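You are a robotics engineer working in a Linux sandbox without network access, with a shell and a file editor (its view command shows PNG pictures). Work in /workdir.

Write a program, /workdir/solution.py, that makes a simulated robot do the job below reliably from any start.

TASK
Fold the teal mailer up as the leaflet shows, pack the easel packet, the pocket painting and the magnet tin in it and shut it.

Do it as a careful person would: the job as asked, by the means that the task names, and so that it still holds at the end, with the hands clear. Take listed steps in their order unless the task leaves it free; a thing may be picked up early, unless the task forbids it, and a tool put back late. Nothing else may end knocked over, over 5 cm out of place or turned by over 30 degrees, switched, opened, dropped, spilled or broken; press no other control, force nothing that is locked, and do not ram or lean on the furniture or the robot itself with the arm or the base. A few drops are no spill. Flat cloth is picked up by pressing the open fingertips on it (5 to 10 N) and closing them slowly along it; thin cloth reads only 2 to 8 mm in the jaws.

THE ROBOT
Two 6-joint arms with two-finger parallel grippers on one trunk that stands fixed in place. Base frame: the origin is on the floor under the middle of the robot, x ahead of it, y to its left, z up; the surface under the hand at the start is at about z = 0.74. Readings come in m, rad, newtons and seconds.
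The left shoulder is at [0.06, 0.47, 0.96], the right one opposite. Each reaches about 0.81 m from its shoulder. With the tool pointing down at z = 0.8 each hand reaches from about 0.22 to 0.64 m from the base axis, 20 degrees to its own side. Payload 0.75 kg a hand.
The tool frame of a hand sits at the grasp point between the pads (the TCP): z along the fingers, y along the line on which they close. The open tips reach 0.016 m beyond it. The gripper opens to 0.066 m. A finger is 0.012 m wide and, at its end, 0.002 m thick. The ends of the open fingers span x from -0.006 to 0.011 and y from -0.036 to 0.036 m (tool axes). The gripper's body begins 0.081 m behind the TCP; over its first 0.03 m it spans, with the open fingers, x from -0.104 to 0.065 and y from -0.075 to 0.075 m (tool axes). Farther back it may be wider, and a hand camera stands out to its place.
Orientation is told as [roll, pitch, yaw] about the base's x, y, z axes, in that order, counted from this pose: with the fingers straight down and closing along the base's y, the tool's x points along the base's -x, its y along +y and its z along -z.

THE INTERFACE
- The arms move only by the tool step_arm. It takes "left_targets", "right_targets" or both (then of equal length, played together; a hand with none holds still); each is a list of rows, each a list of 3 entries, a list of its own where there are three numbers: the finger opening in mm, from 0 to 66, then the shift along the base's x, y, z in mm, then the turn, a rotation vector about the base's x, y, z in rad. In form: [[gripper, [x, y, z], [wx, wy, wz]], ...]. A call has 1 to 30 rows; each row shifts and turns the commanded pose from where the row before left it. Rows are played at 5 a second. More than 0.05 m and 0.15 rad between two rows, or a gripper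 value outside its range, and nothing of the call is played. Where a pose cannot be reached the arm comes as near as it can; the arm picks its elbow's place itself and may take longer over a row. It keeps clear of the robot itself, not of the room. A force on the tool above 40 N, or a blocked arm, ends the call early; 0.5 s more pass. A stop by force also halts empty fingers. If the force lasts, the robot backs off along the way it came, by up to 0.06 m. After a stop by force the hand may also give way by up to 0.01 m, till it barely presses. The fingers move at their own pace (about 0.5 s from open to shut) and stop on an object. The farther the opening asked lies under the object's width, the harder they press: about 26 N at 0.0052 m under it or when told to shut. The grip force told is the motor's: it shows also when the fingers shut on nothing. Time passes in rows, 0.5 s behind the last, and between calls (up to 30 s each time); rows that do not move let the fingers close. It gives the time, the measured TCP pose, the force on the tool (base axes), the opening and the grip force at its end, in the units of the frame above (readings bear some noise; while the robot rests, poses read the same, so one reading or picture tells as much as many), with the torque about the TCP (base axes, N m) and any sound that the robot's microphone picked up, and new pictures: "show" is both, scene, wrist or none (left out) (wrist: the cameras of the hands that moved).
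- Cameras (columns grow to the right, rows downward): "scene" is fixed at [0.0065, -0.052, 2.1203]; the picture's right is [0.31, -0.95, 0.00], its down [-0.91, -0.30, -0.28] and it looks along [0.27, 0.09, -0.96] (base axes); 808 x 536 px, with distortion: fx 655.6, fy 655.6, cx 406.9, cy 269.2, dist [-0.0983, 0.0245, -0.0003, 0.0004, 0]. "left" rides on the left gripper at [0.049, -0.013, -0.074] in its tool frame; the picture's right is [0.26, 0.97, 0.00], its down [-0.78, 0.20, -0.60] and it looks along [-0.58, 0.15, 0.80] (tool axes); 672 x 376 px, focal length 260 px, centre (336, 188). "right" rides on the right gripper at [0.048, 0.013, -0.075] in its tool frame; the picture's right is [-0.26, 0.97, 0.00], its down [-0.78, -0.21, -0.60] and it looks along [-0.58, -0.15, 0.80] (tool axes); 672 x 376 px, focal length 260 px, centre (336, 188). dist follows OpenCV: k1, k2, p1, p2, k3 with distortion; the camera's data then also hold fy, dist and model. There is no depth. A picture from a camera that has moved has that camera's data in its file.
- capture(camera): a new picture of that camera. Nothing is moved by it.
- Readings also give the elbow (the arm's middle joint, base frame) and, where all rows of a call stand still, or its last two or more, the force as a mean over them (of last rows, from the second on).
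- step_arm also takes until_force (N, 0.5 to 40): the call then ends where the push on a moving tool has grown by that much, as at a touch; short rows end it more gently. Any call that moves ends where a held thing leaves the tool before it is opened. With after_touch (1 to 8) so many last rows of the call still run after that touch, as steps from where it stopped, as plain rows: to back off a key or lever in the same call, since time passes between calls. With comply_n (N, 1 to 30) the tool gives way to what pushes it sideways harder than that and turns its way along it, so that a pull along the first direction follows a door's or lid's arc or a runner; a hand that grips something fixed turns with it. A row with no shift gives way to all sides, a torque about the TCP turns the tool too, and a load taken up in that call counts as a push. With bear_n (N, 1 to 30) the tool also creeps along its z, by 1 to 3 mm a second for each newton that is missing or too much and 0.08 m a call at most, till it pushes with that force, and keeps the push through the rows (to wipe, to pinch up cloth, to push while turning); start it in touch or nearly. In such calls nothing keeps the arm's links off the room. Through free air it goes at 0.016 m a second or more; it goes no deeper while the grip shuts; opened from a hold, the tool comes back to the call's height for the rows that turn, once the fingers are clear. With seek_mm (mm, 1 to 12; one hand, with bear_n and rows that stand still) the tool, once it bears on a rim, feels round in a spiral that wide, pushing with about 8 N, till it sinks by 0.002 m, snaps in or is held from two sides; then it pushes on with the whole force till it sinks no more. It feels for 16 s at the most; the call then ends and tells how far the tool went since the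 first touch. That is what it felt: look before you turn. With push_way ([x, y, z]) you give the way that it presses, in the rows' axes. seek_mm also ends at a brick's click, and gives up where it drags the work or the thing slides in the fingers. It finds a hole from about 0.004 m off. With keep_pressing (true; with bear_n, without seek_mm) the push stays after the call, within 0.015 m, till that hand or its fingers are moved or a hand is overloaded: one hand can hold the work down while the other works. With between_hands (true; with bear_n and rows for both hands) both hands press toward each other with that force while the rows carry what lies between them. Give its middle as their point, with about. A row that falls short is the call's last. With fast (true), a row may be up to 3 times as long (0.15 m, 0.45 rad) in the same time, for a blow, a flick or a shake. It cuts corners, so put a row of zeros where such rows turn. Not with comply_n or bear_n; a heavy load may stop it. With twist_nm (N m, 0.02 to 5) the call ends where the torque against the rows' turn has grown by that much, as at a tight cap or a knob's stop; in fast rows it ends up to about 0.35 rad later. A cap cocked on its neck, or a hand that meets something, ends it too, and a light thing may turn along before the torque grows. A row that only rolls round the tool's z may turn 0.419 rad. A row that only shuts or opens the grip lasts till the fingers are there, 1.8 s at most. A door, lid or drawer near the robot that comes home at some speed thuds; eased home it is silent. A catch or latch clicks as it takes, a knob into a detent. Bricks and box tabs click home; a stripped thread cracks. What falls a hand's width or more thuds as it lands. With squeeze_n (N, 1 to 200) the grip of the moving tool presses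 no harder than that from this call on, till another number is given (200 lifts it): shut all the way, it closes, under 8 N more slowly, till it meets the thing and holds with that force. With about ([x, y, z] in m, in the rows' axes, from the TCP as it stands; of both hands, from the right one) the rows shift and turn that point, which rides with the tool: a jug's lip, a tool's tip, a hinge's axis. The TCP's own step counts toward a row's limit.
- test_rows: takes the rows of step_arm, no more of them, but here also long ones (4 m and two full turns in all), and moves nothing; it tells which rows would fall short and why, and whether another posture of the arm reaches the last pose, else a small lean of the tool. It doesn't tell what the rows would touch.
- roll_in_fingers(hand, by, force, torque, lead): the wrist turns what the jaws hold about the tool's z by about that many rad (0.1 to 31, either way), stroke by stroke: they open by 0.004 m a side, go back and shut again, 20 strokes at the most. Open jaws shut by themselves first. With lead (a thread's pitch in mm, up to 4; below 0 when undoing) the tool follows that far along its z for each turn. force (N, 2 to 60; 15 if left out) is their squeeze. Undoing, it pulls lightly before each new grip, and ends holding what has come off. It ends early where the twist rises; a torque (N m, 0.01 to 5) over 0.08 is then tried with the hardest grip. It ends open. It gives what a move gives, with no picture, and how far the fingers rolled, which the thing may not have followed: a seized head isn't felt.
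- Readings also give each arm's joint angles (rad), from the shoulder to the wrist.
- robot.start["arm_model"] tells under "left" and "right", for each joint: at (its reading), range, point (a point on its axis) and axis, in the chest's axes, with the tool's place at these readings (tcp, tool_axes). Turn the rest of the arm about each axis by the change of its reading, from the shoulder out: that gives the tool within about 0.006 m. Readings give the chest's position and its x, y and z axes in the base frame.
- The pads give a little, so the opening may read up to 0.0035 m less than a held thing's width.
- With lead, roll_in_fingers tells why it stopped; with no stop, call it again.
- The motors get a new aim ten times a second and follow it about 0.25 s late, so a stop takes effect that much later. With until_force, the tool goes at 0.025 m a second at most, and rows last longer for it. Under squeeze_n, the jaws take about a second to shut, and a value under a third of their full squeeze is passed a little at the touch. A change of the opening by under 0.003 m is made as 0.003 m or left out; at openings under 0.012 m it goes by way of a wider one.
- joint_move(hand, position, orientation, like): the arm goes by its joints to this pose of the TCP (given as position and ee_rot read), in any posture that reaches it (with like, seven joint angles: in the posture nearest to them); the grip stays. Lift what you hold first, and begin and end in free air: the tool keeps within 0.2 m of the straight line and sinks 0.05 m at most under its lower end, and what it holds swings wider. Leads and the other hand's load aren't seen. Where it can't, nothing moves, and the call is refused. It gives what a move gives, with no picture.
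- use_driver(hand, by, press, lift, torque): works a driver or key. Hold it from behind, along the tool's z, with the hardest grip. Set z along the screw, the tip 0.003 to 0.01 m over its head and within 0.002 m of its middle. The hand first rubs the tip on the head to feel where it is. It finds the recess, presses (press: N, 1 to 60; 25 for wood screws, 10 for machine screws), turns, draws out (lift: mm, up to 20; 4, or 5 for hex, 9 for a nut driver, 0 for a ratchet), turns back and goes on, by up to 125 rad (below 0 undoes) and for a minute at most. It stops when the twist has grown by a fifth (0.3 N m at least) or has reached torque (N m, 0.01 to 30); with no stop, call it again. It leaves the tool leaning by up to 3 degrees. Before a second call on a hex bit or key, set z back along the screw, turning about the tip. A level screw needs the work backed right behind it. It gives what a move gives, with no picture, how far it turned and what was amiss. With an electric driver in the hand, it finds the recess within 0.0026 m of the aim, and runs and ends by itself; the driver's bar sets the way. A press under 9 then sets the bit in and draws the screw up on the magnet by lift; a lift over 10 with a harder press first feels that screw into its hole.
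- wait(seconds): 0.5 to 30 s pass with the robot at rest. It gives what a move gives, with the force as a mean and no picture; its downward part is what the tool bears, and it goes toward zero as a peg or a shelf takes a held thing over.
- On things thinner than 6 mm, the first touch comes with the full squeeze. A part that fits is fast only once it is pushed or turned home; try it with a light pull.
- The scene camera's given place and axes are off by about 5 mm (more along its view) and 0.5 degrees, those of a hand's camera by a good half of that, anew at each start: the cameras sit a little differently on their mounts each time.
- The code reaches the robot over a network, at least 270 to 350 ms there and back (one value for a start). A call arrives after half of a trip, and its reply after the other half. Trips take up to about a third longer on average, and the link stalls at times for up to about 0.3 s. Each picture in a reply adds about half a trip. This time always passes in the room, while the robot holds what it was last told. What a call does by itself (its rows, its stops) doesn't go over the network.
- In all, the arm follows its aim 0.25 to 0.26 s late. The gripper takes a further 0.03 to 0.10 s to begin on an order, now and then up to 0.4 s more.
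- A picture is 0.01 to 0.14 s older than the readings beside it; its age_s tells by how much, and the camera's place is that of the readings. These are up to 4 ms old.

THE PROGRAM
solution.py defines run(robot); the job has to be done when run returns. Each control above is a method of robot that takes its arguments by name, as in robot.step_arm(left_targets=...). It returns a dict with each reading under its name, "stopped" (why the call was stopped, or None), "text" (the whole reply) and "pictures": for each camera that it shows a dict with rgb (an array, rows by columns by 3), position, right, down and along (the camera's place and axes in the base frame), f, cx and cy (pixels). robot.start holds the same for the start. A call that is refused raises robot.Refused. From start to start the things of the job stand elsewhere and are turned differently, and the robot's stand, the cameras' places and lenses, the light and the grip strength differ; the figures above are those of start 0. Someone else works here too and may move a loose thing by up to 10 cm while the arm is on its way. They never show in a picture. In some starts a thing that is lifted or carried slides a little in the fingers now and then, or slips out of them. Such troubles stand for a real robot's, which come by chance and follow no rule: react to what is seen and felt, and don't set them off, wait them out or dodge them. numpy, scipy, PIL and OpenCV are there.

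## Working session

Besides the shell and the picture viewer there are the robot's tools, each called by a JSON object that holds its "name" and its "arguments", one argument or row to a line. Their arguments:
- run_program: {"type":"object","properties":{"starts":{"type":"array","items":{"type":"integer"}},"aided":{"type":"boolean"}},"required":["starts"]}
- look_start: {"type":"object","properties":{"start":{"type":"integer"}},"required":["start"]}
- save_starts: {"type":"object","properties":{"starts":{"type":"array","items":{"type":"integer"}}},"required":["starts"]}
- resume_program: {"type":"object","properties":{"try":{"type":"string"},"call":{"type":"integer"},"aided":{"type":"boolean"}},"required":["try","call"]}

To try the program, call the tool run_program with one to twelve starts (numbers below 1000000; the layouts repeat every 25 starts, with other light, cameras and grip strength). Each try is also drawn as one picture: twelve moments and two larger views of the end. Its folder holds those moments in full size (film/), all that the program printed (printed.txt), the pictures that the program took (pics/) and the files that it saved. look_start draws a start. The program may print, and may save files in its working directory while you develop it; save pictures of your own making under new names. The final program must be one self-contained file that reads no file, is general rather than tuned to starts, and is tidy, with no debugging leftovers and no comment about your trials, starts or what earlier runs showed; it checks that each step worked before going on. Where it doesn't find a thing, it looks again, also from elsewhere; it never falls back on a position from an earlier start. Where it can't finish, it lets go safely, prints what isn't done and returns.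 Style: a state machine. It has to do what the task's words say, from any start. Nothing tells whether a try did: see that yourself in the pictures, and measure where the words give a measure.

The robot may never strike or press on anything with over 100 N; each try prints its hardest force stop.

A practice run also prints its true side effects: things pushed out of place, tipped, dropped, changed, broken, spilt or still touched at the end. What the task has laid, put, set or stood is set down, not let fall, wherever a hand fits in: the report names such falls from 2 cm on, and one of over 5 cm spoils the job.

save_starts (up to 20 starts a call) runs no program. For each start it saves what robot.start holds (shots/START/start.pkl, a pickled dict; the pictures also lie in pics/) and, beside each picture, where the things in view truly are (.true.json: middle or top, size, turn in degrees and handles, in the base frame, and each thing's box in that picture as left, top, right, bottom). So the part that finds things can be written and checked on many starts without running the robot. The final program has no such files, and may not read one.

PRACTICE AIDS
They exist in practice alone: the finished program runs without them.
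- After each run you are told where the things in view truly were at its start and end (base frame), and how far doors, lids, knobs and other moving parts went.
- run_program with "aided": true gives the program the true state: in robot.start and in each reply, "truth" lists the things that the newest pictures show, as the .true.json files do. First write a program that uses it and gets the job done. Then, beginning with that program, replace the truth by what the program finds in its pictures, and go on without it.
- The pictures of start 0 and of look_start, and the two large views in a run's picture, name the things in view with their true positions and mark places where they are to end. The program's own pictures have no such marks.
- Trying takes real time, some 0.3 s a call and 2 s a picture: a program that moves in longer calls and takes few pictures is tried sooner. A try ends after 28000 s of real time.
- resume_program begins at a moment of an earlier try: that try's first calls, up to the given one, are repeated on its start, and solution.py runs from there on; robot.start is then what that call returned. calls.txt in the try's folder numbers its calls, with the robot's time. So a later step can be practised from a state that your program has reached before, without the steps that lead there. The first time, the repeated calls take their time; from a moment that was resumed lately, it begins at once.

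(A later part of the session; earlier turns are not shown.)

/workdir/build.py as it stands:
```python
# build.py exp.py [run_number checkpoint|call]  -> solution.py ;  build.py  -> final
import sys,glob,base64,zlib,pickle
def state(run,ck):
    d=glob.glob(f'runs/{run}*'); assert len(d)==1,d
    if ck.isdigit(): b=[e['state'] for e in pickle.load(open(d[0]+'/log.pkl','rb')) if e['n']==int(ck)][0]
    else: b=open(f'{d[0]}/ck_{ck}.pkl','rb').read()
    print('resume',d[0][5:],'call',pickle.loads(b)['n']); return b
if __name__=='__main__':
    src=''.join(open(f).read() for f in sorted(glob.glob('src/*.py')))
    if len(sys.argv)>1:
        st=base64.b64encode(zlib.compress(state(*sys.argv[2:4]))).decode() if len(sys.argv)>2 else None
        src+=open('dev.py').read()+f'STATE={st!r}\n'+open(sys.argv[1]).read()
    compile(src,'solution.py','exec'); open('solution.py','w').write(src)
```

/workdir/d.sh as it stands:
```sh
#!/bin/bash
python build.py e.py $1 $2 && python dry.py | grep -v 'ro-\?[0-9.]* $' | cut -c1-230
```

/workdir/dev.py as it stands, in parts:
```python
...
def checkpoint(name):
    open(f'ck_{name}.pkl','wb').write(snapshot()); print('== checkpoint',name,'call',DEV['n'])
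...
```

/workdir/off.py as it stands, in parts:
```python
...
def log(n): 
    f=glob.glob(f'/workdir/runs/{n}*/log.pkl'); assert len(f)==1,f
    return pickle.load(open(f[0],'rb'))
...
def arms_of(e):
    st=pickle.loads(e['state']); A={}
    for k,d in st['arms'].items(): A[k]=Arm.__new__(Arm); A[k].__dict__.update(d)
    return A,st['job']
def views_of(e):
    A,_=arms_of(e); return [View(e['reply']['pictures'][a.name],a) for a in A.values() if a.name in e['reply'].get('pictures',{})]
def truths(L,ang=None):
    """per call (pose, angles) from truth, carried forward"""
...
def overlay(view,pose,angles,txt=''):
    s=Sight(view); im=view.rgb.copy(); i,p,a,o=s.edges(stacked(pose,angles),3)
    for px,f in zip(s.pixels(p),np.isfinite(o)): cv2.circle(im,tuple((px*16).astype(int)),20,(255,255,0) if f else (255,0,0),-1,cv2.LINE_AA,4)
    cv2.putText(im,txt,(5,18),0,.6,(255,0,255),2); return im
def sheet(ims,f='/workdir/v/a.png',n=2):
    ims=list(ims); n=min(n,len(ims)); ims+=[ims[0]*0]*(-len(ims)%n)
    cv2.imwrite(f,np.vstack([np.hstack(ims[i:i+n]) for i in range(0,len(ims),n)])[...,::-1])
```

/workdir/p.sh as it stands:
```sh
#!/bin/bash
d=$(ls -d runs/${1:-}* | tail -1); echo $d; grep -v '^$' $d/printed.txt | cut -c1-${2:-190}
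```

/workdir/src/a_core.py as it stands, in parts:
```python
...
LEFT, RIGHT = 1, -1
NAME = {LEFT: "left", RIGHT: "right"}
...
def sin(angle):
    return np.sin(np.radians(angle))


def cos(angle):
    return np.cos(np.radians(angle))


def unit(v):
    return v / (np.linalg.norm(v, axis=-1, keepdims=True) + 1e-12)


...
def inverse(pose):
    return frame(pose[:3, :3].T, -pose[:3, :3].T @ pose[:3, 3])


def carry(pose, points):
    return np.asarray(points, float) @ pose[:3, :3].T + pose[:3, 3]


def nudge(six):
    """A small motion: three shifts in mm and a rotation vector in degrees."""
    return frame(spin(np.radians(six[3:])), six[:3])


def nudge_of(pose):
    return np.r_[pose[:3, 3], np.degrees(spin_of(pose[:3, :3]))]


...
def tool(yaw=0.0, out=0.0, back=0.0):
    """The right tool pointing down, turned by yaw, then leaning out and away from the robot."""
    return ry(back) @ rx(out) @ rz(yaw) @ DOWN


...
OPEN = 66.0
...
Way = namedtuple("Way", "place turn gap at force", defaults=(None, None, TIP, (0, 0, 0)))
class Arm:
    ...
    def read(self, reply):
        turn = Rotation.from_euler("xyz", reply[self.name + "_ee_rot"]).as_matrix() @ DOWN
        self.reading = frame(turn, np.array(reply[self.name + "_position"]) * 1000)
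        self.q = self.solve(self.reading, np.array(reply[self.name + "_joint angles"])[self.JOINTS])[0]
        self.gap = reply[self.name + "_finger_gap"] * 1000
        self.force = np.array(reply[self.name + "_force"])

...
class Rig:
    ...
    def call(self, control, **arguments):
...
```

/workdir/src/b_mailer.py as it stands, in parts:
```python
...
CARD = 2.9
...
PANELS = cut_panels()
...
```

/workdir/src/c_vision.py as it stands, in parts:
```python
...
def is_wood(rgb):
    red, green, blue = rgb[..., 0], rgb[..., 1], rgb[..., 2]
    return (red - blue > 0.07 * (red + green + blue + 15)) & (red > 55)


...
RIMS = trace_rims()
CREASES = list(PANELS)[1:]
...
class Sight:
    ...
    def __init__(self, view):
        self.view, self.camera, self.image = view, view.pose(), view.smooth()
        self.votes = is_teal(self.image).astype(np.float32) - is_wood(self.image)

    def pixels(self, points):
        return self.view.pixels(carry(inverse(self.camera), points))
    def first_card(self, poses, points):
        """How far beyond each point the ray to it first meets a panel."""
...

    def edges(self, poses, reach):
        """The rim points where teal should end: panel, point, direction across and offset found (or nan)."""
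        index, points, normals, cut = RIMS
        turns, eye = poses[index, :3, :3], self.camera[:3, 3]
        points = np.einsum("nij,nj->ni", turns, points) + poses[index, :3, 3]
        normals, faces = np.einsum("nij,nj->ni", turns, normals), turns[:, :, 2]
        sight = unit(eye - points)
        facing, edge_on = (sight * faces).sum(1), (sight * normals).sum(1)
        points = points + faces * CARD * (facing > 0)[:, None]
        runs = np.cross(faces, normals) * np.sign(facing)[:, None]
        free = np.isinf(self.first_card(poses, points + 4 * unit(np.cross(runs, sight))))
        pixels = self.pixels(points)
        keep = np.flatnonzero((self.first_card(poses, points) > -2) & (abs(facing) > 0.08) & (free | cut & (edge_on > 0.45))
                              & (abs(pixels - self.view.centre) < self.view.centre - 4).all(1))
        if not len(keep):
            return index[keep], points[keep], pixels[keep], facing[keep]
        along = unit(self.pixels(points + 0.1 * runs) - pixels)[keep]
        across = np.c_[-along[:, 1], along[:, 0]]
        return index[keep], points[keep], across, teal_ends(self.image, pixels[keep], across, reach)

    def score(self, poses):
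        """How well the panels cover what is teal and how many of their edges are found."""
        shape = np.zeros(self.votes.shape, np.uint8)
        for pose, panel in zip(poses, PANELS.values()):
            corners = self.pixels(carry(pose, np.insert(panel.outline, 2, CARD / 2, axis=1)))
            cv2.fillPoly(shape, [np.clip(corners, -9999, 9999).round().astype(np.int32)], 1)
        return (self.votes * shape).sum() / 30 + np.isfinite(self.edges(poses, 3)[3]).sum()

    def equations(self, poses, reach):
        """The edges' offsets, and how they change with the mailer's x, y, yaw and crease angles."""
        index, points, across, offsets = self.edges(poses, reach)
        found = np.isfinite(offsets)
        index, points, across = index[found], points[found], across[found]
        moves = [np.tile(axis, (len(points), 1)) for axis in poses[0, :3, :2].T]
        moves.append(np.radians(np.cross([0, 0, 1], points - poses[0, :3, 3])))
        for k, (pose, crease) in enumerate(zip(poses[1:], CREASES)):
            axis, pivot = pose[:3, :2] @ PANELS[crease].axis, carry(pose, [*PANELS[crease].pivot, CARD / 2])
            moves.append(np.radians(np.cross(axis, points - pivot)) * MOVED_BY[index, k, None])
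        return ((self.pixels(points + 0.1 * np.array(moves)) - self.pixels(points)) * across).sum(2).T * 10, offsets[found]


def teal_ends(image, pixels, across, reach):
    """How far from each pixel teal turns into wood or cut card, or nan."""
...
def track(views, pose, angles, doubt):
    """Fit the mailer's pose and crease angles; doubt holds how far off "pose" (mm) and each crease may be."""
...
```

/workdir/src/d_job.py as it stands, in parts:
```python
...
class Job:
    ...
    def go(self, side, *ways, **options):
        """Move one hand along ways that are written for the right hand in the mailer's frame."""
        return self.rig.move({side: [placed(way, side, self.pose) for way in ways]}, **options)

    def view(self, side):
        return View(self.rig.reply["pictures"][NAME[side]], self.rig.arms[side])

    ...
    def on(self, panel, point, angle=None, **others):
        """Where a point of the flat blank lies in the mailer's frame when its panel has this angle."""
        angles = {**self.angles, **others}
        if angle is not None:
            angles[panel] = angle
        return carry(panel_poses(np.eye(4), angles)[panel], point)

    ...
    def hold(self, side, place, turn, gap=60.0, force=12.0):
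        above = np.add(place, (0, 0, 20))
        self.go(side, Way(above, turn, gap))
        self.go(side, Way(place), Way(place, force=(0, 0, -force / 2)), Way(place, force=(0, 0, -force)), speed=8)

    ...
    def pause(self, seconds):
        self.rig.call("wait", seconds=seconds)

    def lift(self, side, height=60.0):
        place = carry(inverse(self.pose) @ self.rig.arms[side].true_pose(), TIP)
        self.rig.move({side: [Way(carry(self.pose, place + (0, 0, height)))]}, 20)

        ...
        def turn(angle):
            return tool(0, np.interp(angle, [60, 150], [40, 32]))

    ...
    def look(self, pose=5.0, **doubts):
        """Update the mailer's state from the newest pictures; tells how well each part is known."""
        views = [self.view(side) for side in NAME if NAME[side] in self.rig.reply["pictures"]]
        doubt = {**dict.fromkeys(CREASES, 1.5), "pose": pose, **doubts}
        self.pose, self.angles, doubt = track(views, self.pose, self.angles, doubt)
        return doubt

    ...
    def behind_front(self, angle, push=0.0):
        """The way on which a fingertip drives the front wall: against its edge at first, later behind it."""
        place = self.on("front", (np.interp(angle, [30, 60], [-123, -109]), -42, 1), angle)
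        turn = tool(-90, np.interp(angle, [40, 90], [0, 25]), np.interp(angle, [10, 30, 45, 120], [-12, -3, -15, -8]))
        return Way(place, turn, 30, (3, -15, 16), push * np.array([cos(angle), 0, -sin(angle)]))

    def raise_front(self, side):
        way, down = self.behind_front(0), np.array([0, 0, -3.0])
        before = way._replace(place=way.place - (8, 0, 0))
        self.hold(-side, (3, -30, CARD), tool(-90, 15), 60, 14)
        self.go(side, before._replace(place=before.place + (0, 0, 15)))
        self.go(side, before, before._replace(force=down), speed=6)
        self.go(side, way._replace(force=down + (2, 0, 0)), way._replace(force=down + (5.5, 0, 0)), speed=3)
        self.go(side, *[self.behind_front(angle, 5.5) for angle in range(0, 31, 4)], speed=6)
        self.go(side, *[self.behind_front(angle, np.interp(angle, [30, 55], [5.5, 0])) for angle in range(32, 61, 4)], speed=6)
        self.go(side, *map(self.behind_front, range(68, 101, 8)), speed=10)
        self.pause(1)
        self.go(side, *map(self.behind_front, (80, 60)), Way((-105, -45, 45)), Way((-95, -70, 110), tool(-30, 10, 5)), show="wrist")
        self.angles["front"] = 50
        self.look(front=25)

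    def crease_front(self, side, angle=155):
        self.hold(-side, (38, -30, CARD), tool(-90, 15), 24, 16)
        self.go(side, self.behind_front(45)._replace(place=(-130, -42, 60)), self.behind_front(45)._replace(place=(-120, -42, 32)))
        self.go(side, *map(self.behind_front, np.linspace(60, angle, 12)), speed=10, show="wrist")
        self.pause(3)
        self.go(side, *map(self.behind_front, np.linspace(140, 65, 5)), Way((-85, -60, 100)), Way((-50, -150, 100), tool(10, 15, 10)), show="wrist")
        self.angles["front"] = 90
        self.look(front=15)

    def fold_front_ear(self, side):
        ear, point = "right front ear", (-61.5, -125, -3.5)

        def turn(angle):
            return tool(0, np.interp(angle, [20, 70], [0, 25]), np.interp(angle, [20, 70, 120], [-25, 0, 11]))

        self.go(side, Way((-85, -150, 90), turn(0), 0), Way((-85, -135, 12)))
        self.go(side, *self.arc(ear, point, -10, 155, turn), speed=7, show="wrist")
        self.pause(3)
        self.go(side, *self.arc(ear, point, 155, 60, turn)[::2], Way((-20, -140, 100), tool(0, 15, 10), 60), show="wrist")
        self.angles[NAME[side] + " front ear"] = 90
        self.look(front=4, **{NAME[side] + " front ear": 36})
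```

{"name": "resume_program", "arguments": {
  "try": "027_start22",
  "call": 70,
  "aided": true
}}

```text
start 22: the program ran to its end; ended at 244 s after 48 calls; force stops 0; side effects: order box is still touched; picture: runs/028_start22/film.png
truly, at the start (base frame, m): teal mailer middle [0.333, -0.018, 0.75], turned -90.0 degrees; easel packet middle [0.39, -0.38, 0.757], turned 93.0 degrees; teal mailer inside top [0.337, -0.018, 0.752], turned -90.0 degrees; pocket painting middle [0.419, 0.272, 0.757], turned -141.0 degrees; magnet tin middle [0.556, 0.252, 0.757], turned -159.0 degrees; teal mailer right wall top middle [0.334, -0.179, 0.75], turned to -0.0 degrees (shut 90.0, open 0.0); teal mailer right outer wall middle [0.334, -0.141, 0.75], turned to 0.0 degrees (shut 90.0, open 0.0); teal mailer right inner wall middle [0.335, -0.216, 0.75], turned to -0.0 degrees (shut 90.0, open 0.0); teal mailer right back ear middle [0.421, -0.126, 0.75], turned to 0.0 degrees (shut 90.0, open 0.0); teal mailer right front ear middle [0.247, -0.128, 0.75], turned to -0.0 degrees (shut 90.0, open 0.0); teal mailer right lid wing middle [0.509, -0.119, 0.75], turned to 0.0 degrees (shut 90.0, open 0.0); teal mailer back wall middle [0.422, -0.017, 0.75], turned to -0.0 degrees (shut 90.0, open 0.0); packing board middle [0.413, -0.017, 0.744], turned -90.0 degrees; teal mailer left inner wall middle [0.331, 0.18, 0.75], turned to -0.0 degrees (shut 90.0, open 0.0); teal mailer left wall top middle [0.332, 0.143, 0.75], turned to -0.0 degrees (shut 90.0, open 0.0); teal mailer left outer wall middle [0.332, 0.105, 0.75], turned to 0.0 degrees (shut 90.0, open 0.0)
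truly, at the end (base frame, m): teal mailer middle [0.406, -0.019, 0.75], turned -88.0 degrees; easel packet middle [0.391, -0.38, 0.757], turned 93.0 degrees; pocket painting middle [0.419, 0.272, 0.757], turned -141.0 degrees; magnet tin middle [0.556, 0.252, 0.757], turned -159.0 degrees; packing board middle [0.414, -0.017, 0.744], turned -89.0 degrees; teal mailer front wall middle [0.318, -0.022, 0.754], turned to 6.4 degrees (shut 90.0, open 0.0); teal mailer left back ear middle [0.468, 0.067, 0.79], turned to 90.8 degrees (shut 90.0, open 0.0); teal mailer right front ear middle [0.322, -0.131, 0.754], turned to 0.1 degrees (shut 90.0, open 0.0); teal mailer back wall middle [0.487, -0.017, 0.772], turned to 39.3 degrees (shut 90.0, open 0.0); teal mailer left outer wall middle [0.402, 0.104, 0.751], turned to 0.2 degrees (shut 90.0, open 0.0); teal mailer left front ear middle [0.316, 0.087, 0.754], turned to 0.5 degrees (shut 90.0, open 0.0); teal mailer left wall top middle [0.401, 0.142, 0.751], turned to -0.0 degrees (shut 90.0, open 0.0); teal mailer right back ear middle [0.473, -0.102, 0.79], turned to 89.3 degrees (shut 90.0, open 0.0); teal mailer right outer wall middle [0.409, -0.142, 0.751], turned to 0.0 degrees (shut 90.0, open 0.0); teal mailer lid middle [0.554, -0.015, 0.827], turned to -0.1 degrees (shut 90.0, open 0.0); teal mailer left inner wall middle [0.4, 0.179, 0.751], turned to -0.0 degrees (shut 90.0, open 0.0)
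truly, parts that move: teal mailer right wall top turns from 90 (shut) to 0 (open) degrees: -0 at the start, -0 to -0 on the way, -0 at the end; teal mailer right outer wall turns from 90 (shut) to 0 (open) degrees: 0 at the start, 0 to 0.1 on the way, 0 at the end; teal mailer right inner wall turns from 90 (shut) to 0 (open) degrees: -0 at the start, -0 to -0 on the way, -0 at the end; teal mailer right back ear turns from 90 (shut) to 0 (open) degrees: 0 at the start, 0 to 89.5 on the way, 89.3 at the end; teal mailer right front ear turns from 90 (shut) to 0 (open) degrees: -0 at the start, -0 to 0.1 on the way, 0.1 at the end; teal mailer right lid wing turns from 90 (shut) to 0 (open) degrees: 0 at the start, 0 to 0 on the way, 0 at the end; teal mailer back wall turns from 90 (shut) to 0 (open) degrees: -0 at the start, -0 to 39.9 on the way, 39.3 at the end; teal mailer left inner wall turns from 90 (shut) to 0 (open) degrees: -0 at the start, -0 to -0 on the way, -0 at the end
.1 1.7,0,1.4 | 32:27.3 1.9,0,1.6
  rest 7.7
9 [-12, -12, -3] 30: z0=2.1 | 0:5.2 4.7,0,-3.8 | 4:7.7 6.8,-0,-3.9 | 8:12.2 7.1,-0,-3.3 | 12:16.2 7.3,-1,-2.6 | 16:20.0 7.2,-1,-2.6 | 20:23.6 7.4,-1,-2.2 | 24:26.8 7.2,-2,-1.7 | 28:29.9 7.2,-2,-1.5 | 32:32.1 7.0,-2,-1.0
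  rest 11.4
7 [-9, -3, 12] 30: z0=1.8 | 0:3.7 5.9,0,-2.2 | 4:5.7 5.8,0,-2.1 | 8:10.5 6.0,0,-1.8 | 12:14.1 5.9,0,-1.5 | 16:17.7 6.0,0,-1.0 | 20:21.0 5.6,-0,-0.9 | 24:24.0 5.3,-2,-0.2 | 28:26.3 5.2,-2,0.2 | 32:29.5 5.1,-2,0.4
  rest 9.6
```

```bash
cd /workdir && ./p.sh "" 400
```

```text
runs/028_start22
5.5 [-12, -12, -3] 30: z0=2.0 | 0:1.1 1.5,2,0.8 | 4:3.1 1.6,2,0.7 | 8:6.4 1.4,1,0.7 | 12:10.4 1.4,2,0.9 | 16:13.0 1.8,0,1.0 | 20:17.1 1.9,0,1.3 | 24:21.5 2.0,0,1.1 | 28:24.1 1.7,0,1.4 | 32:27.3 1.9,0,1.6
  rest 7.7
9 [-12, -12, -3] 30: z0=2.1 | 0:5.2 4.7,0,-3.8 | 4:7.7 6.8,-0,-3.9 | 8:12.2 7.1,-0,-3.3 | 12:16.2 7.3,-1,-2.6 | 16:20.0 7.2,-1,-2.6 | 20:23.6 7.4,-1,-2.2 | 24:26.8 7.2,-2,-1.7 | 28:29.9 7.2,-2,-1.5 | 32:32.1 7.0,-2,-1.0
  rest 11.4
7 [-9, -3, 12] 30: z0=1.8 | 0:3.7 5.9,0,-2.2 | 4:5.7 5.8,0,-2.1 | 8:10.5 6.0,0,-1.8 | 12:14.1 5.9,0,-1.5 | 16:17.7 6.0,0,-1.0 | 20:21.0 5.6,-0,-0.9 | 24:24.0 5.3,-2,-0.2 | 28:26.3 5.2,-2,0.2 | 32:29.5 5.1,-2,0.4
  rest 9.6
```

```bash
cd /workdir && python - <<'EOF'
s=open('src/d_job.py').read()
s=s.replace("way._replace(force=down + (5.5, 0, 0)), speed=3)\n        self.go(side, *[self.behind_front(angle, 5.5) for angle in range(0, 31, 4)], speed=6)",
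"way._replace(force=down + (5, 0, 0)), way._replace(force=down + (8, 0, 0)), speed=3)\n        self.go(side, self.behind_front(0, 8))\n        self.go(side, *[self.behind_front(angle, 8) for angle in range(2, 31, 2)], speed=6)")
s=s.replace("[30, 55], [5.5, 0]","[30, 55], [8, 0]").replace("range(32, 61, 4)","range(32, 61, 3)").replace("tool(-90, 15), 60, 14","tool(-90, 15), 60, 18")
open('src/d_job.py','w').write(s)
EOF
cat > e.py <<'EOF'
def experiment(job):
    job.raise_front(RIGHT)
    job.lift(LEFT,20)
    checkpoint('front0')
    if job.angles['front']<35: return
    job.crease_front(RIGHT)
    checkpoint('front')
    job.lift(LEFT,20)
    job.hold(LEFT,(0,-36,CARD),tool(-90,15),40,14)
    job.fold_front_ear(RIGHT)
    checkpoint('rfe')
EOF
./d.sh 027 67 >/dev/null; cat > p.sh <<'EOF'
#!/bin/bash
d=$(ls -d runs/${1:-}* | tail -1); echo $d; grep -v '^\s*$' $d/printed.txt | grep -v '^\.$' | cut -c1-${2:-190}
EOF
sed -i "s/print('\\\\n'\*2000)/print(' '*2000+'\\\\n.')/" dev.py; grep -n 2000 dev.py; python build.py e.py 027 67
```

```text
53:    if not DEV.get('dry'): print(' '*2000+'\n.')
resume 027_start22 call 67
```

{"name": "resume_program", "arguments": {
  "try": "027_start22",
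  "call": 67,
  "aided": true
}}

```text
start 22: the program ran to its end; ended at 231 s after 24 calls; force stops 1, the hardest at 40 N; side effects: order box is still touched; order box right front ear is still touched; picture: runs/029_start22/film.png
truly, at the start (base frame, m): teal mailer middle [0.333, -0.018, 0.75], turned -90.0 degrees; easel packet middle [0.39, -0.38, 0.757], turned 93.0 degrees; teal mailer inside top [0.337, -0.018, 0.752], turned -90.0 degrees; pocket painting middle [0.419, 0.272, 0.757], turned -141.0 degrees; magnet tin middle [0.556, 0.252, 0.757], turned -159.0 degrees; teal mailer right wall top middle [0.334, -0.179, 0.75], turned to -0.0 degrees (shut 90.0, open 0.0); teal mailer right outer wall middle [0.334, -0.141, 0.75], turned to 0.0 degrees (shut 90.0, open 0.0); teal mailer right inner wall middle [0.335, -0.216, 0.75], turned to -0.0 degrees (shut 90.0, open 0.0); teal mailer right back ear middle [0.421, -0.126, 0.75], turned to 0.0 degrees (shut 90.0, open 0.0); teal mailer right front ear middle [0.247, -0.128, 0.75], turned to -0.0 degrees (shut 90.0, open 0.0); teal mailer right lid wing middle [0.509, -0.119, 0.75], turned to 0.0 degrees (shut 90.0, open 0.0); teal mailer back wall middle [0.422, -0.017, 0.75], turned to -0.0 degrees (shut 90.0, open 0.0); packing board middle [0.413, -0.017, 0.744], turned -90.0 degrees; teal mailer left inner wall middle [0.331, 0.18, 0.75], turned to -0.0 degrees (shut 90.0, open 0.0); teal mailer left wall top middle [0.332, 0.143, 0.75], turned to -0.0 degrees (shut 90.0, open 0.0); teal mailer left outer wall middle [0.332, 0.105, 0.75], turned to 0.0 degrees (shut 90.0, open 0.0)
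truly, at the end (base frame, m): teal mailer middle [0.405, -0.013, 0.75], turned -89.0 degrees; easel packet middle [0.391, -0.38, 0.757], turned 93.0 degrees; pocket painting middle [0.419, 0.272, 0.757], turned -141.0 degrees; magnet tin middle [0.556, 0.252, 0.757], turned -159.0 degrees; teal mailer right front ear middle [0.347, -0.122, 0.783], turned to -6.4 degrees (shut 90.0, open 0.0); packing board middle [0.414, -0.017, 0.744], turned -89.0 degrees; teal mailer front wall middle [0.348, -0.014, 0.785], turned to 85.6 degrees (shut 90.0, open 0.0); teal mailer right wall top middle [0.406, -0.174, 0.751], turned to -0.0 degrees (shut 90.0, open 0.0); teal mailer right outer wall middle [0.406, -0.136, 0.751], turned to 0.1 degrees (shut 90.0, open 0.0); teal mailer left back ear middle [0.469, 0.072, 0.79], turned to 90.8 degrees (shut 90.0, open 0.0); teal mailer right inner wall middle [0.407, -0.211, 0.751], turned to -0.0 degrees (shut 90.0, open 0.0); teal mailer left outer wall middle [0.404, 0.11, 0.75], turned to 0.0 degrees (shut 90.0, open 0.0); teal mailer back wall middle [0.486, -0.012, 0.772], turned to 39.0 degrees (shut 90.0, open 0.0); teal mailer left front ear middle [0.336, 0.092, 0.783], turned to -27.4 degrees (shut 90.0, open 0.0); teal mailer left wall top middle [0.403, 0.148, 0.751], turned to 0.0 degrees (shut 90.0, open 0.0); teal mailer right back ear middle [0.47, -0.098, 0.79], turned to 89.3 degrees (shut 90.0, open 0.0)
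truly, parts that move: teal mailer right wall top turns from 90 (shut) to 0 (open) degrees: -0 at the start, -0 to -0 on the way, -0 at the end; teal mailer right outer wall turns from 90 (shut) to 0 (open) degrees: 0 at the start, 0 to 0.3 on the way, 0.1 at the end; teal mailer right inner wall turns from 90 (shut) to 0 (open) degrees: -0 at the start, -0 to -0 on the way, -0 at the end; teal mailer right back ear turns from 90 (shut) to 0 (open) degrees: 0 at the start, 0 to 89.5 on the way, 89.3 at the end; teal mailer right front ear turns from 90 (shut) to 0 (open) degrees: -0 at the start, -56.6 to 0.1 on the way, -6.4 at the end; teal mailer right lid wing turns from 90 (shut) to 0 (open) degrees: 0 at the start, 0 to 0 on the way, 0 at the end; teal mailer back wall turns from 90 (shut) to 0 (open) degrees: -0 at the start, -0 to 39.9 on the way, 39 at the end; teal mailer left inner wall turns from 90 (shut) to 0 (open) degrees: -0 at the start, -0 to -0 on the way, -0 at the end
rn self.rig.move({side: [placed(way, side, self.pose) for way in ways]}, **options)
           ~~~~~~~~~~~~~^^^^^^^^^^^^^^^^^^^^^^^^^^^^^^^^^^^^^^^^^^^^^^^^^^^^^^^^^^^^^^^^^^^
  File "solution.py", line 259, in move
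    raise Trouble(f"a move ended early: {reply['stopped'] or 'out of reach'}")
<run_path>.Trouble: a move ended early: stopped in row 3 (right hand): the force on the tool passed its limit at 40 N (the readings are from after the stop); the commanded pose is now the measured one

                                                                                                                                                                                                                                                                                                                                                                                                                                                                                                                                                                                                                                                                                                                                                                                                                                                                                                                                                                                                                                                                                                                                                                                                                                                                                                                                                                                                                                                                                                                                                                                                                                                                                                                                                                                                                                                                                                                                                                                                                                                                                
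.
```

```bash
cd /workdir && ./p.sh
```

```text
runs/029_start22
68 t178 l(5,31,21) e(2,1,-1) F(-4,6,1) g60.0 | M(403,-19)y0 LBe=91 B=40 RBe=89  
69 t180 l(4,31,4) e(1,1,1) F(2,-2,22) g59.6 | M(403,-20)y0  
70 t181 r(-115,-41,17) e(1,1,-2) F(-2,-4,2) g30.5 | M(403,-20)y0  
71 t183 r(-115,-42,5) e(1,0,1) F(0,0,15) g30.2 | M(403,-20)y0  
72 t185 r(-106,-40,5) e(2,2,1) F(-10,-4,7) g31.6 | M(403,-20)y0  
73 t186 r(-106,-40,5) e(2,2,1) F(-11,-3,7) g31.8 | M(403,-20)y0  
74 t189 r(-98,-43,32) e(1,-1,-5) F(-10,-2,0) g31.4 | M(404,-20)y1 F=26  
75 t192 r(-85,-39,47) e(-17,3,-5) F(-4,3,0) g31.5 | M(405,-20)y2 F=42  
76 t194 r(-40,-38,55) e(-10,4,-3) F(-8,-3,2) g31.0 | M(405,-20)y2 F=85  
77 t196 | M(405,-20)y2 F=87  
78 t200 r(-95,-69,108) e(0,1,-2) F(-3,-2,0) g30.5 | M(405,-20)y2 F=45  
   see [407.6 -23.8] y1.4 F=46 B=39 LBE=90 RBE=90
79 t202 l(1,36,19) e(-2,5,-5) F(1,-3,-3) g60.0 | M(404,-18)y2  
== checkpoint front0 call 79
80 t203 l(39,33,23) e(1,3,0) F(-6,7,1) g23.9 | M(404,-18)y2  
81 t205 l(38,32,4) e(0,2,1) F(-5,5,20) g23.9 | M(404,-18)y2  
82 t208 r(-106,-41,34) e(0,1,-2) F(-2,-4,1) g30.5 | M(404,-18)y2 F=42  
83 t212 r(1,-37,34) e(-9,5,7) F(-16,-14,20) g32.1 | M(405,-18)y2 F=146 RFe=-22 LFe=-22  
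84 t216 | M(405,-17)y2 RFe=-57 F=155 LFe=-57  
85 t221 r(-48,-150,98) e(2,0,-2) F(-4,-2,0) g30.5 | M(405,-17)y2 RFe=-27 F=86 LFe=-27  
   see [407.4 -21.4] y1.4 F=79~9 B=38 LBE=90 RBE=90
== checkpoint front call 85
86 t223 l(35,35,15) e(-3,6,-9) F(1,-1,-3) g23.9 | M(404,-16)y2  
87 t224 l(-2,36,20) e(-2,0,-3) F(5,-6,-2) g39.9 | M(404,-16)y2  
88 t226 l(-2,37,4) e(-2,1,1) F(-2,3,18) g39.8 | M(404,-16)y2  
89 t229 r(-77,-143,20) e(8,-8,8) F(-11,-21,26) g0.0 | M(404,-16)y2 RFe=-15 F=79  
90 t230 r(-64,-147,16) e(-29,-96,3) F(2,3,-2) g0.0 | M(405,-14)y1 RFe=-6 F=86  ['stopped in row 3 (right hand): the force on the tool passed its limit at 40 N (the readings are from after th
91 t231 r(-64,-146,16) e(-1,1,0) F(1,0,0) g0.0 | M(405,-13)y1  
 experiment(job)
         ~~~~~~~~~~^^^^^
  File "solution.py", line 895, in experiment
    job.fold_front_ear(RIGHT)
    ~~~~~~~~~~~~~~~~~~^^^^^^^
  File "solution.py", line 821, in fold_front_ear
    self.go(side, *self.arc(ear, point, -10, 155, turn), speed=7, show="wrist")
    ~~~~~~~^^^^^^^^^^^^^^^^^^^^^^^^^^^^^^^^^^^^^^^^^^^^^^^^^^^^^^^^^^^^^^^^^^^^
  File "solution.py", line 654, in go
    return self.rig.move({side: [placed(way, side, self.pose) for way in ways]}, **options)
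           ~~~~~~~~~~~~~^^^^^^^^^^^^^^^^^^^^^^^^^^^^^^^^^^^^^^^^^^^^^^^^^^^^^^^^^^^^^^^^^^^
  File "solution.py", line 259, in move
    raise Trouble(f"a move ended early: {reply['stopped'] or 'out of reach'}")
<run_path>.Trouble: a move ended early: stopped in row 3 (right hand): the force on the tool passed its limit at 40 N (the readings are from after the stop); the commanded pose is now the me
```

```bash
cd /workdir && python - <<'EOF'
s=open('src/d_job.py').read()
s=s.replace("np.interp(angle, [30, 60], [-123, -109])","np.interp(angle, [45, 100], [-123, -109])").replace("np.interp(angle, [30, 55], [8, 0])","np.interp(angle, [30, 60], [8, 3])")
s=s.replace("def crease_front(self, side, angle=155)","def crease_front(self, side, angle=148)")
s=s.replace("""np.linspace(60, angle, 12)), speed=10, show="wrist")
        self.pause(3)""","""np.linspace(75, angle, 10)), speed=10, show="wrist")
        self.pause(3)
        self.pause(4)""")
s=s.replace("Way((-85, -150, 90), turn(0), 0), Way((-85, -135, 12))","Way((-110, -140, 90), turn(0), 0), Way((-92, -122, 12))").replace("ear, point, -10, 155, turn","ear, point, -25, 162, turn").replace("ear, point, 155, 60, turn)[::2], Way((-20","ear, point, 162, 60, turn)[::2], Way((-20").replace("(-61.5, -125, -3.5)","(-63, -125, -3.5)")
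s=s.replace("self.look(front=15)",'self.look(front=15, **{"left front ear": 10, "right front ear": 10})')
open('src/d_job.py','w').write(s)
EOF
cat > e.py <<'EOF'
def experiment(job):
    job.crease_front(RIGHT)
    checkpoint('front')
    job.lift(LEFT,20)
    job.hold(LEFT,(0,-36,CARD),tool(-90,15),40,14)
    job.fold_front_ear(RIGHT)
    checkpoint('rfe')
    job.lift(LEFT,90); job.go(LEFT,Way((-90,-150,100),tool(0,0,-20)))
    job.go(RIGHT,Way((0,-50,100),tool(-90,15),40))
    job.hold(RIGHT,(0,-36,CARD),tool(-90,15),40,14)
    job.fold_front_ear(LEFT)
    checkpoint('lfe')
EOF
./d.sh 029 79
```

```text
resume 029_start22 call 79
81 5 l[38. 30.  3.] el1.00 wr1.00-1.02 ro2.3 {'rail/left back ear': 7}
83 15 r[  7. -42.  33.] el1.64 wr0.43-0.68 ro1.9 {'hands': 27}
84 23 r[ -50. -150.  100.] el1.66 wr0.46-1.02 ro0.3 {'hands': 33}
== front
87 5 l[-0. 36.  3.] el1.22 wr0.88-0.91 ro2.3 {'fing/left back ear': 2, 'rail/left back ear': 8}
89 24 r[-37. -48.  10.] el1.54 wr0.41-0.85 ro0.3 {'fing/right front ear': 0, 'hands': 19, 'fing/front': 1}
90 11 r[ -20. -140.  100.] el1.54 wr0.50-1.08 ro0.4 {'hands': 19, 'fing/front': 1, 'fing/right front ear': 0}
== rfe
95 5 r[ -0. -36.   3.] el1.41 wr0.79-0.81 ro2.2 {'fing/right front ear': 1, 'fing/right back ear': 1, 'rail/right back ear': 8}
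97 24 l[-37.  48.  10.] el1.41 wr0.51-0.87 ro0.5 {'fing/left front ear': 0, 'hands': 19, 'fing/front': 1}
98 11 l[-20. 140. 100.] el1.41 wr0.53-1.10 ro0.6 {'hands': 19, 'fing/front': 1, 'fing/left front ear': 0}
== lfe
```

{"name": "resume_program", "arguments": {
  "try": "029_start22",
  "call": 79,
  "aided": true
}}

```text
start 22: the program ran to its end; ended at 274 s after 23 calls; force stops 0; side effects: order box is still touched; picture: runs/030_start22/film.png
truly, at the start (base frame, m): teal mailer middle [0.333, -0.018, 0.75], turned -90.0 degrees; easel packet middle [0.39, -0.38, 0.757], turned 93.0 degrees; teal mailer inside top [0.337, -0.018, 0.752], turned -90.0 degrees; pocket painting middle [0.419, 0.272, 0.757], turned -141.0 degrees; magnet tin middle [0.556, 0.252, 0.757], turned -159.0 degrees; teal mailer right wall top middle [0.334, -0.179, 0.75], turned to -0.0 degrees (shut 90.0, open 0.0); teal mailer right outer wall middle [0.334, -0.141, 0.75], turned to 0.0 degrees (shut 90.0, open 0.0); teal mailer right inner wall middle [0.335, -0.216, 0.75], turned to -0.0 degrees (shut 90.0, open 0.0); teal mailer right back ear middle [0.421, -0.126, 0.75], turned to 0.0 degrees (shut 90.0, open 0.0); teal mailer right front ear middle [0.247, -0.128, 0.75], turned to -0.0 degrees (shut 90.0, open 0.0); teal mailer right lid wing middle [0.509, -0.119, 0.75], turned to 0.0 degrees (shut 90.0, open 0.0); teal mailer back wall middle [0.422, -0.017, 0.75], turned to -0.0 degrees (shut 90.0, open 0.0); packing board middle [0.413, -0.017, 0.744], turned -90.0 degrees; teal mailer left inner wall middle [0.331, 0.18, 0.75], turned to -0.0 degrees (shut 90.0, open 0.0); teal mailer left wall top middle [0.332, 0.143, 0.75],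 turned to -0.0 degrees (shut 90.0, open 0.0); teal mailer left outer wall middle [0.332, 0.105, 0.75], turned to 0.0 degrees (shut 90.0, open 0.0)
truly, at the end (base frame, m): teal mailer middle [0.416, -0.016, 0.75], turned -90.0 degrees; easel packet middle [0.391, -0.38, 0.757], turned 93.0 degrees; teal mailer inside top [0.42, -0.016, 0.752], turned -90.0 degrees; pocket painting middle [0.419, 0.272, 0.757], turned -141.0 degrees; magnet tin middle [0.556, 0.252, 0.757], turned -159.0 degrees; packing board middle [0.414, -0.017, 0.744], turned -89.0 degrees; teal mailer right front ear middle [0.379, -0.107, 0.788], turned to 74.7 degrees (shut 90.0, open 0.0); teal mailer front wall middle [0.355, -0.016, 0.784], turned to 78.2 degrees (shut 90.0, open 0.0); teal mailer right outer wall middle [0.417, -0.139, 0.751], turned to 0.0 degrees (shut 90.0, open 0.0); teal mailer right back ear middle [0.482, -0.101, 0.79], turned to 89.3 degrees (shut 90.0, open 0.0); teal mailer back wall middle [0.497, -0.016, 0.772], turned to 38.7 degrees (shut 90.0, open 0.0); teal mailer left front ear middle [0.378, 0.065, 0.788], turned to 100.1 degrees (shut 90.0, open 0.0); teal mailer right wall top middle [0.417, -0.177, 0.751], turned to 0.2 degrees (shut 90.0, open 0.0); teal mailer left wall top middle [0.416, 0.145, 0.751], turned to 0.2 degrees (shut 90.0, open 0.0); teal mailer left outer wall middle [0.416, 0.107, 0.75], turned to -0.0 degrees (shut 90.0, open 0.0); teal mailer left inner wall middle [0.416, 0.182, 0.751], turned to 0.0 degrees (shut 90.0, open 0.0)
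truly, parts that move: teal mailer right wall top turns from 90 (shut) to 0 (open) degrees: -0 at the start, -0 to 0.2 on the way, 0.2 at the end; teal mailer right outer wall turns from 90 (shut) to 0 (open) degrees: 0 at the start, 0 to 0 on the way, 0 at the end; teal mailer right inner wall turns from 90 (shut) to 0 (open) degrees: -0 at the start, -0 to -0 on the way, 0 at the end; teal mailer right back ear turns from 90 (shut) to 0 (open) degrees: 0 at the start, 0 to 89.4 on the way, 89.3 at the end; teal mailer right front ear turns from 90 (shut) to 0 (open) degrees: -0 at the start, -32.3 to 163.1 on the way, 74.7 at the end; teal mailer right lid wing turns from 90 (shut) to 0 (open) degrees: 0 at the start, 0 to 0 on the way, 0 at the end; teal mailer back wall turns from 90 (shut) to 0 (open) degrees: -0 at the start, -0 to 39.5 on the way, 38.7 at the end; teal mailer left inner wall turns from 90 (shut) to 0 (open) degrees: -0 at the start, -0 to -0 on the way, 0 at the end
4  
97 t258 r(1,-36,22) e(1,0,-1) F(-4,-4,1) g39.7 | M(408,-11)y4  
98 t259 r(-1,-37,5) e(-1,-1,2) F(-1,-2,22) g39.7 | M(408,-12)y4 RFe=84  
99 t261 l(-90,120,12) e(2,-2,0) F(-2,4,1) g0.0 | M(408,-12)y4  
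100 t267 l(-31,52,7) e(5,3,-1) F(5,-3,-3) g0.0 | M(416,-16)y0 LFe=172 RFe=75 F=82  
101 t271 | M(416,-16)y0 F=81  
102 t274 l(-19,140,100) e(1,0,0) F(0,-1,-2) g60.0 | M(416,-16)y0 F=78 LFe=100  
   see [418.2 -18.9] y-0.1 F=100 B=37 LFE=114~4 LBE=90 RFE=100 RBE=90
== checkpoint lfe call 102
                                                                                                                                                                                                                                                                                                                                                                                                                                                                                                                                                                                                                                                                                                                                                                                                                                                                                                                                                                                                                                                                                                                                                                                                                                                                                                                                                                                                                                                                                                                                                                                                                                                                                                                                                                                                                                                                                                                                                                                                                                                                                
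.
```

```bash
cd /workdir && ./p.sh
```

```text
runs/030_start22
80 t203 l(39,33,22) e(1,3,-1) F(-5,6,1) g23.9 | M(404,-18)y2 LBe=91 B=39 F=45 RBe=89  
81 t205 l(38,32,4) e(0,2,1) F(-4,5,21) g23.9 | M(404,-18)y2  
82 t208 r(-105,-42,34) e(0,0,-2) F(-2,-4,2) g30.5 | M(404,-18)y2 F=42  
83 t212 r(-2,-38,36) e(-9,4,3) F(-13,-12,15) g31.9 | M(404,-18)y2 F=143 RFe=-14 LFe=-14  
84 t216 | M(404,-18)y2 F=148 RFe=-29 LFe=-29  
85 t220 | M(405,-18)y2 RFe=-32 LFe=-32  
86 t226 r(-48,-149,99) e(2,1,-1) F(-5,-2,1) g30.5 | M(405,-18)y2 RFe=-15 F=86 LFe=-15  
   see [406.8 -21.5] y1.4 F=100 B=38 LFE=-18 LBE=90 RFE=-1~3 RBE=90
== checkpoint front call 86
87 t228 l(37,34,17) e(-3,4,-7) F(3,-3,-3) g23.9 | M(404,-16)y2  
88 t229 l(-2,36,21) e(-2,0,-2) F(6,-6,-3) g39.9 | M(404,-16)y2  
89 t231 l(-3,37,4) e(-3,1,1) F(-3,2,19) g39.9 | M(404,-16)y2  
90 t233 r(-91,-121,10) e(1,1,-2) F(-2,-3,1) g0.0 | M(404,-16)y2  
91 t239 r(-27,-54,6) e(9,-5,-1) F(6,2,-3) g0.0 | M(409,-13)y4 RFe=155 F=79  
92 t243 | M(409,-13)y4 RFe=163  
93 t246 r(-18,-139,99) e(2,1,-1) F(0,0,-3) g59.7 | M(409,-13)y4 RFe=93  
   see [411.  -17.8] y3.9 F=99~3 B=37 LFE=-18 LBE=90 RFE=100~3 RBE=90
== checkpoint rfe call 93
94 t249 l(-2,37,92) e(0,2,-2) F(1,0,-2) g39.9 | M(408,-11)y4  
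95 t253 l(-88,150,99) e(2,0,-1) F(3,-5,-2) g39.9 | M(408,-11)y4  
96 t256 r(2,-51,99) e(2,-1,-1) F(-5,-5,0) g39.7 | M(408,-11)y4  
97 t258 r(1,-36,22) e(1,0,-1) F(-4,-4,1) g39.7 | M(408,-11)y4  
98 t259 r(-1,-37,5) e(-1,-1,2) F(-1,-2,22) g39.7 | M(408,-12)y4 RFe=84  
99 t261 l(-90,120,12) e(2,-2,0) F(-2,4,1) g0.0 | M(408,-12)y4  
100 t267 l(-31,52,7) e(5,3,-1) F(5,-3,-3) g0.0 | M(416,-16)y0 LFe=172 RFe=75 F=82  
101 t271 | M(416,-16)y0 F=81  
102 t274 l(-19,140,100) e(1,0,0) F(0,-1,-2) g60.0 | M(416,-16)y0 F=78 LFe=100  
   see [418.2 -18.9] y-0.1 F=100 B=37 LFE=114~4 LBE=90 RFE=100 RBE=90
== checkpoint lfe call 102
```

```bash
cd /workdir && cat > ov.py <<'EOF'
# ov.py run call[t] ... : overlay of the tracked state (next call's state) or truth (t)
exec(open('/workdir/off.py').read())
L=log(sys.argv[1]); T=truths(L); E={e['n']:e for e in L}; ims=[]
for a in sys.argv[2:]:
    n=int(a.strip('t'))
    j=arms_of(E.get(n+1,E[n]))[1]; P,A=j['pose'],j['angles']
    if 't' in a: A=T[n][1]
    ims+=[overlay(v,P,A,a) for v in views_of(E[n])]
sheet(ims)
EOF
python ov.py 030 86 86t 93 93t
```

```text
(no output)
```

View /workdir/v/a.png

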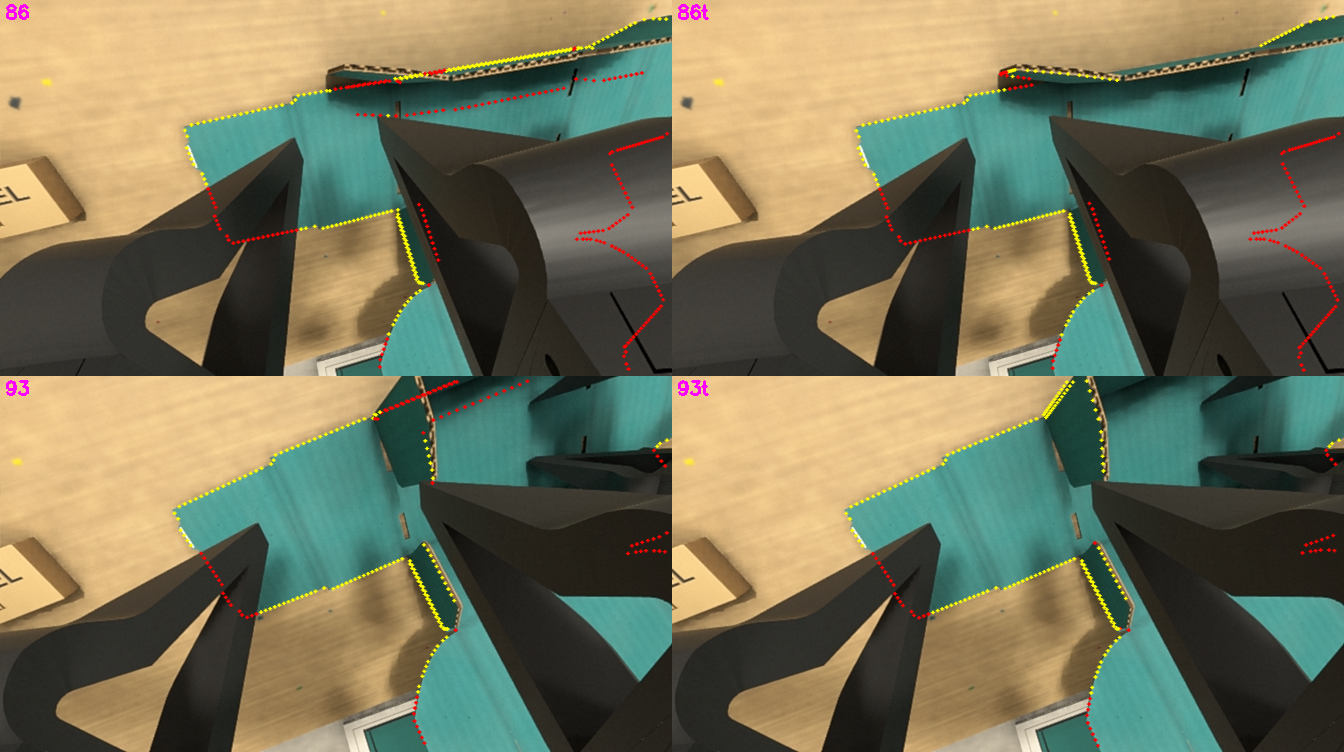

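```bash
cd /workdir && python - <<'EOF'
s=open('src/c_vision.py').read()
a=s.index("    def edges(self"); b=s.index("    def equations")
s=s[:a]+'''    def edges(self, poses, reach):
        """The rim points where teal should end: panel, point, direction across and offset found (or nan)."""
        index, points, normals, cut = (np.concatenate([column, column]) for column in RIMS)
        turns, face = poses[index, :3, :3], np.repeat([1, -1], len(index) // 2)[:, None]
        points = np.einsum("nij,nj->ni", turns, points + (face > 0) * [0, 0, CARD]) + poses[index, :3, 3]
        normals, faces = np.einsum("nij,nj->ni", turns, normals), turns[:, :, 2] * face
        sight, runs, pixels = unit(self.camera[:3, 3] - points), np.cross(faces, normals), self.pixels(points)
        strip = cut & ((sight * normals).sum(1) > 0.45)
        keep = np.flatnonzero((strip | ((sight * faces).sum(1) > 0)) & (abs(pixels - self.view.centre) < self.view.centre - 4).all(1))
        outward = 4 * unit(np.cross(runs, sight))[keep]
        keep = keep[(self.first_card(poses, points[keep]) > -2) & np.isfinite(self.first_card(poses, points[keep] - outward))
                    & (strip[keep] | np.isinf(self.first_card(poses, points[keep] + outward)))]
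        if not len(keep):
            return index[keep], points[keep], pixels[keep], np.zeros(0)
        along = unit(self.pixels(points + 0.1 * runs) - pixels)[keep]
        across = np.c_[-along[:, 1], along[:, 0]]
        return index[keep], points[keep], across, teal_ends(self.image, pixels[keep], across, reach)

    def score(self, poses):
        """How well the panels cover what is teal, and how many of their edges are found or plainly missing."""
        shape = np.zeros(self.votes.shape, np.uint8)
        for pose, panel in zip(poses, PANELS.values()):
            corners = self.pixels(carry(pose, np.insert(panel.outline, 2, CARD / 2, axis=1)))
            cv2.fillPoly(shape, [np.clip(corners, -9999, 9999).round().astype(np.int32)], 1)
        _, points, _, offsets = self.edges(poses, 3)
        cells, found = self.pixels(points).astype(int), np.isfinite(offsets)
        missing = ~found & self.plain[cells[:, 1], cells[:, 0]]
        found, missing = (len(np.unique(cells[which] // 5 @ [1, 1000])) for which in (found, missing))
        return (self.votes * shape).sum() / 30 + found - missing

'''+s[b:]
s=s.replace("""- is_wood(self.image)
""","""- is_wood(self.image)
        self.plain = abs(cv2.blur(self.votes, (5, 5))) > 0.9
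""")
open('src/c_vision.py','w').write(s)
EOF
cat > t.py <<'EOF'
exec(open('/workdir/off.py').read())
rng=np.random.default_rng(0)
AB={k:''.join(w[0].upper() for w in k.split()) for k in CREASES}; AB.update(lid='Lid',flap='T')
for r in sys.argv[1:]:
  L=log(r); T=truths(L)
  for e in L:
    V=views_of(e)
    if not V: continue
    p,a=T[e['n']]; a0=dict(a); d=dict.fromkeys(CREASES,1.5); d['pose']=5
    cs=[c for c in CREASES if abs(a[c])>3]
    for c in cs: a0[c]+=rng.normal()*7; d[c]=12
    t=time.time(); P,A,D=track(V,p@nudge([*rng.normal(size=2)*4,0,0,0,rng.normal()*1.5]),a0,d)
    print(r,e['n'],f'{time.time()-t:.1f}s',nudge_of(inverse(p)@P)[[0,1,5]].round(1),*[f"{AB[c]}{a[c]:.0f}{A[c]-a[c]:+.0f}"+('!!' if abs(A[c]-a[c])>3+3*D[c] else '') for c in cs if D[c]<4])
EOF
python t.py 030 029
```

```text
030 83 0.8s [ 2.5 -2.7 -0.8] F143+0 RFE-14-3
030 86 1.1s [ 1.9 -2.4 -0.7] F86+0 B39-3 LFE-15-0 RFE-15+1 RBE89-10!!
030 91 0.8s [ 1.6 -3.2 -0.2] F79+0 RFE155-1
030 93 0.9s [ 1.6 -4.6 -0. ] F78-2 B39-3 RFE93+0 RBE89+0
030 100 0.8s [ 2.2 -1.9  0. ] F82-4!! B39+1 LFE172+8!! RBE89+2
030 102 1.0s [ 2.1 -2.8 -0.1] F78+0 B39-3 LFE100+0 LBE91+0
029 78 0.7s [ 2.3 -3.9 -0.5] F45+1
029 83 0.8s [ 2.3 -2.2 -0.9] F146+0 RFE-22-0
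029 85 1.2s [ 2.4 -3.8 -0.6] F86+0 B39-2 LFE-27-0 RFE-27+1 RBE89-10!!
029 90 0.9s [-1.6 -1.9 -0.1]
```

```bash
cd /workdir && cat >> src/d_job.py <<'EOF'

    def on_inner(self, point, outer, fold):
        """A point of the inner side wall; fold is the sum of the two creases at the wall's top."""
        return self.on("right inner", point, fold / 2, **{"right outer": outer, "right top": fold / 2})

    def engage(self, side, way, inward):
        """Set a fingertip on the board and slide it against a flat panel's edge."""
        inward, down = np.array(inward), np.array([0, 0, -3.0])
        before = way._replace(place=way.place - 8 * inward)
        self.go(side, before._replace(place=before.place + (0, 0, 15)))
        self.go(side, before, before._replace(force=down), speed=6)
        self.go(side, *[way._replace(force=down + push * inward) for push in (2, 5, 8)], speed=3)
        self.go(side, way._replace(force=8 * inward))

    def raise_side(self, side):
        def way(angle):
            outer = np.interp(angle, [60, 140], [0, 85])
            place = self.on_inner((0, np.interp(angle, [50, 100], [-231.8, -218]), 1), outer, angle - outer)
            push = np.interp(angle, [30, 70], [8, 0]) * np.array([0, cos(angle), -sin(angle)])
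            return Way(place, tool(0, np.interp(angle, [10, 30, 50, 100], [12, 3, 15, 30])), 30, (3, -15, 16), push)

        self.engage(side, way(0)._replace(force=(0, 0, 0)), (0, 1, 0))
        self.go(side, *map(way, range(2, 31, 2)), speed=6)
        self.go(side, *map(way, range(32, 61, 4)), speed=6)
        self.go(side, *map(way, range(65, 101, 5)), speed=12)
        self.go(side, *map(way, range(105, 141, 5)), speed=12, show="wrist")
        self.pause(2)
        self.go(side, way(120), way(100), Way((0, -205, 95), gap=66), Way((0, -215, 150), tool(0, 15)), show="wrist")
        name = NAME[side]
        self.angles.update({name + " outer": 45, name + " top": 10, name + " inner": 10})
        self.look(**{name + " outer": 20, name + " inner": 10})

    def roll_side(self, side):
        name = NAME[side]
        first, bent = self.angles[name + " outer"] - 8, self.angles[name + " top"] + self.angles[name + " inner"]

        def way(outer, fold):
            place = self.on_inner((-10, -214, 0), outer, fold)
            lean = np.interp(fold, [40, 68, 92, 170], [40, 35, 17, 0])
            gap = OPEN if fold < 90 else min(OPEN, (place[1] + 90.5) / cos(lean))
            return Way(place, tool(180, lean, -8), gap, (3, -gap / 2, 16))

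        self.go(side, way(first, bent)._replace(place=(-10, -215, 150)), way(first, bent))
        self.go(side, *[way(*state) for state in np.linspace((first, bent), (90, 60), 8)], speed=12, show="wrist")
        for fold in (90, 120, 150, 180):
            self.go(side, *[way(90, f) for f in np.linspace(fold - 25, fold, 6)], speed=8, show="wrist")
        self.go(side, Way(None, gap=0), show="wrist")
EOF
cat > e.py <<'EOF'
def experiment(job):
    job.angles.update({'front':78,'left front ear':100,'right front ear':75})
    job.go(LEFT,Way((0,-230,90),tool(0,12)))
    job.raise_side(LEFT)
    checkpoint('ls')
    job.lift(RIGHT,100); job.go(RIGHT,Way((0,-230,100),tool(0,12)))
    job.go(LEFT,Way((0,-40,160),tool(-90,5),40))
    job.hold(LEFT,(0,-20,CARD),tool(-90,0),50,16)
    job.raise_side(RIGHT)
    checkpoint('rs')
EOF
./d.sh 030 lfe
```

```text
resume 030_start22 call 102
== ls
125 8 r[ -0. -38. 119.] el1.49 wr0.82-0.83 ro0.4 {'hands': 11}
126 10 r[  -0. -215.  150.] el1.56 wr0.80-1.02 ro0.4 {'hands': 31}
== rs
```

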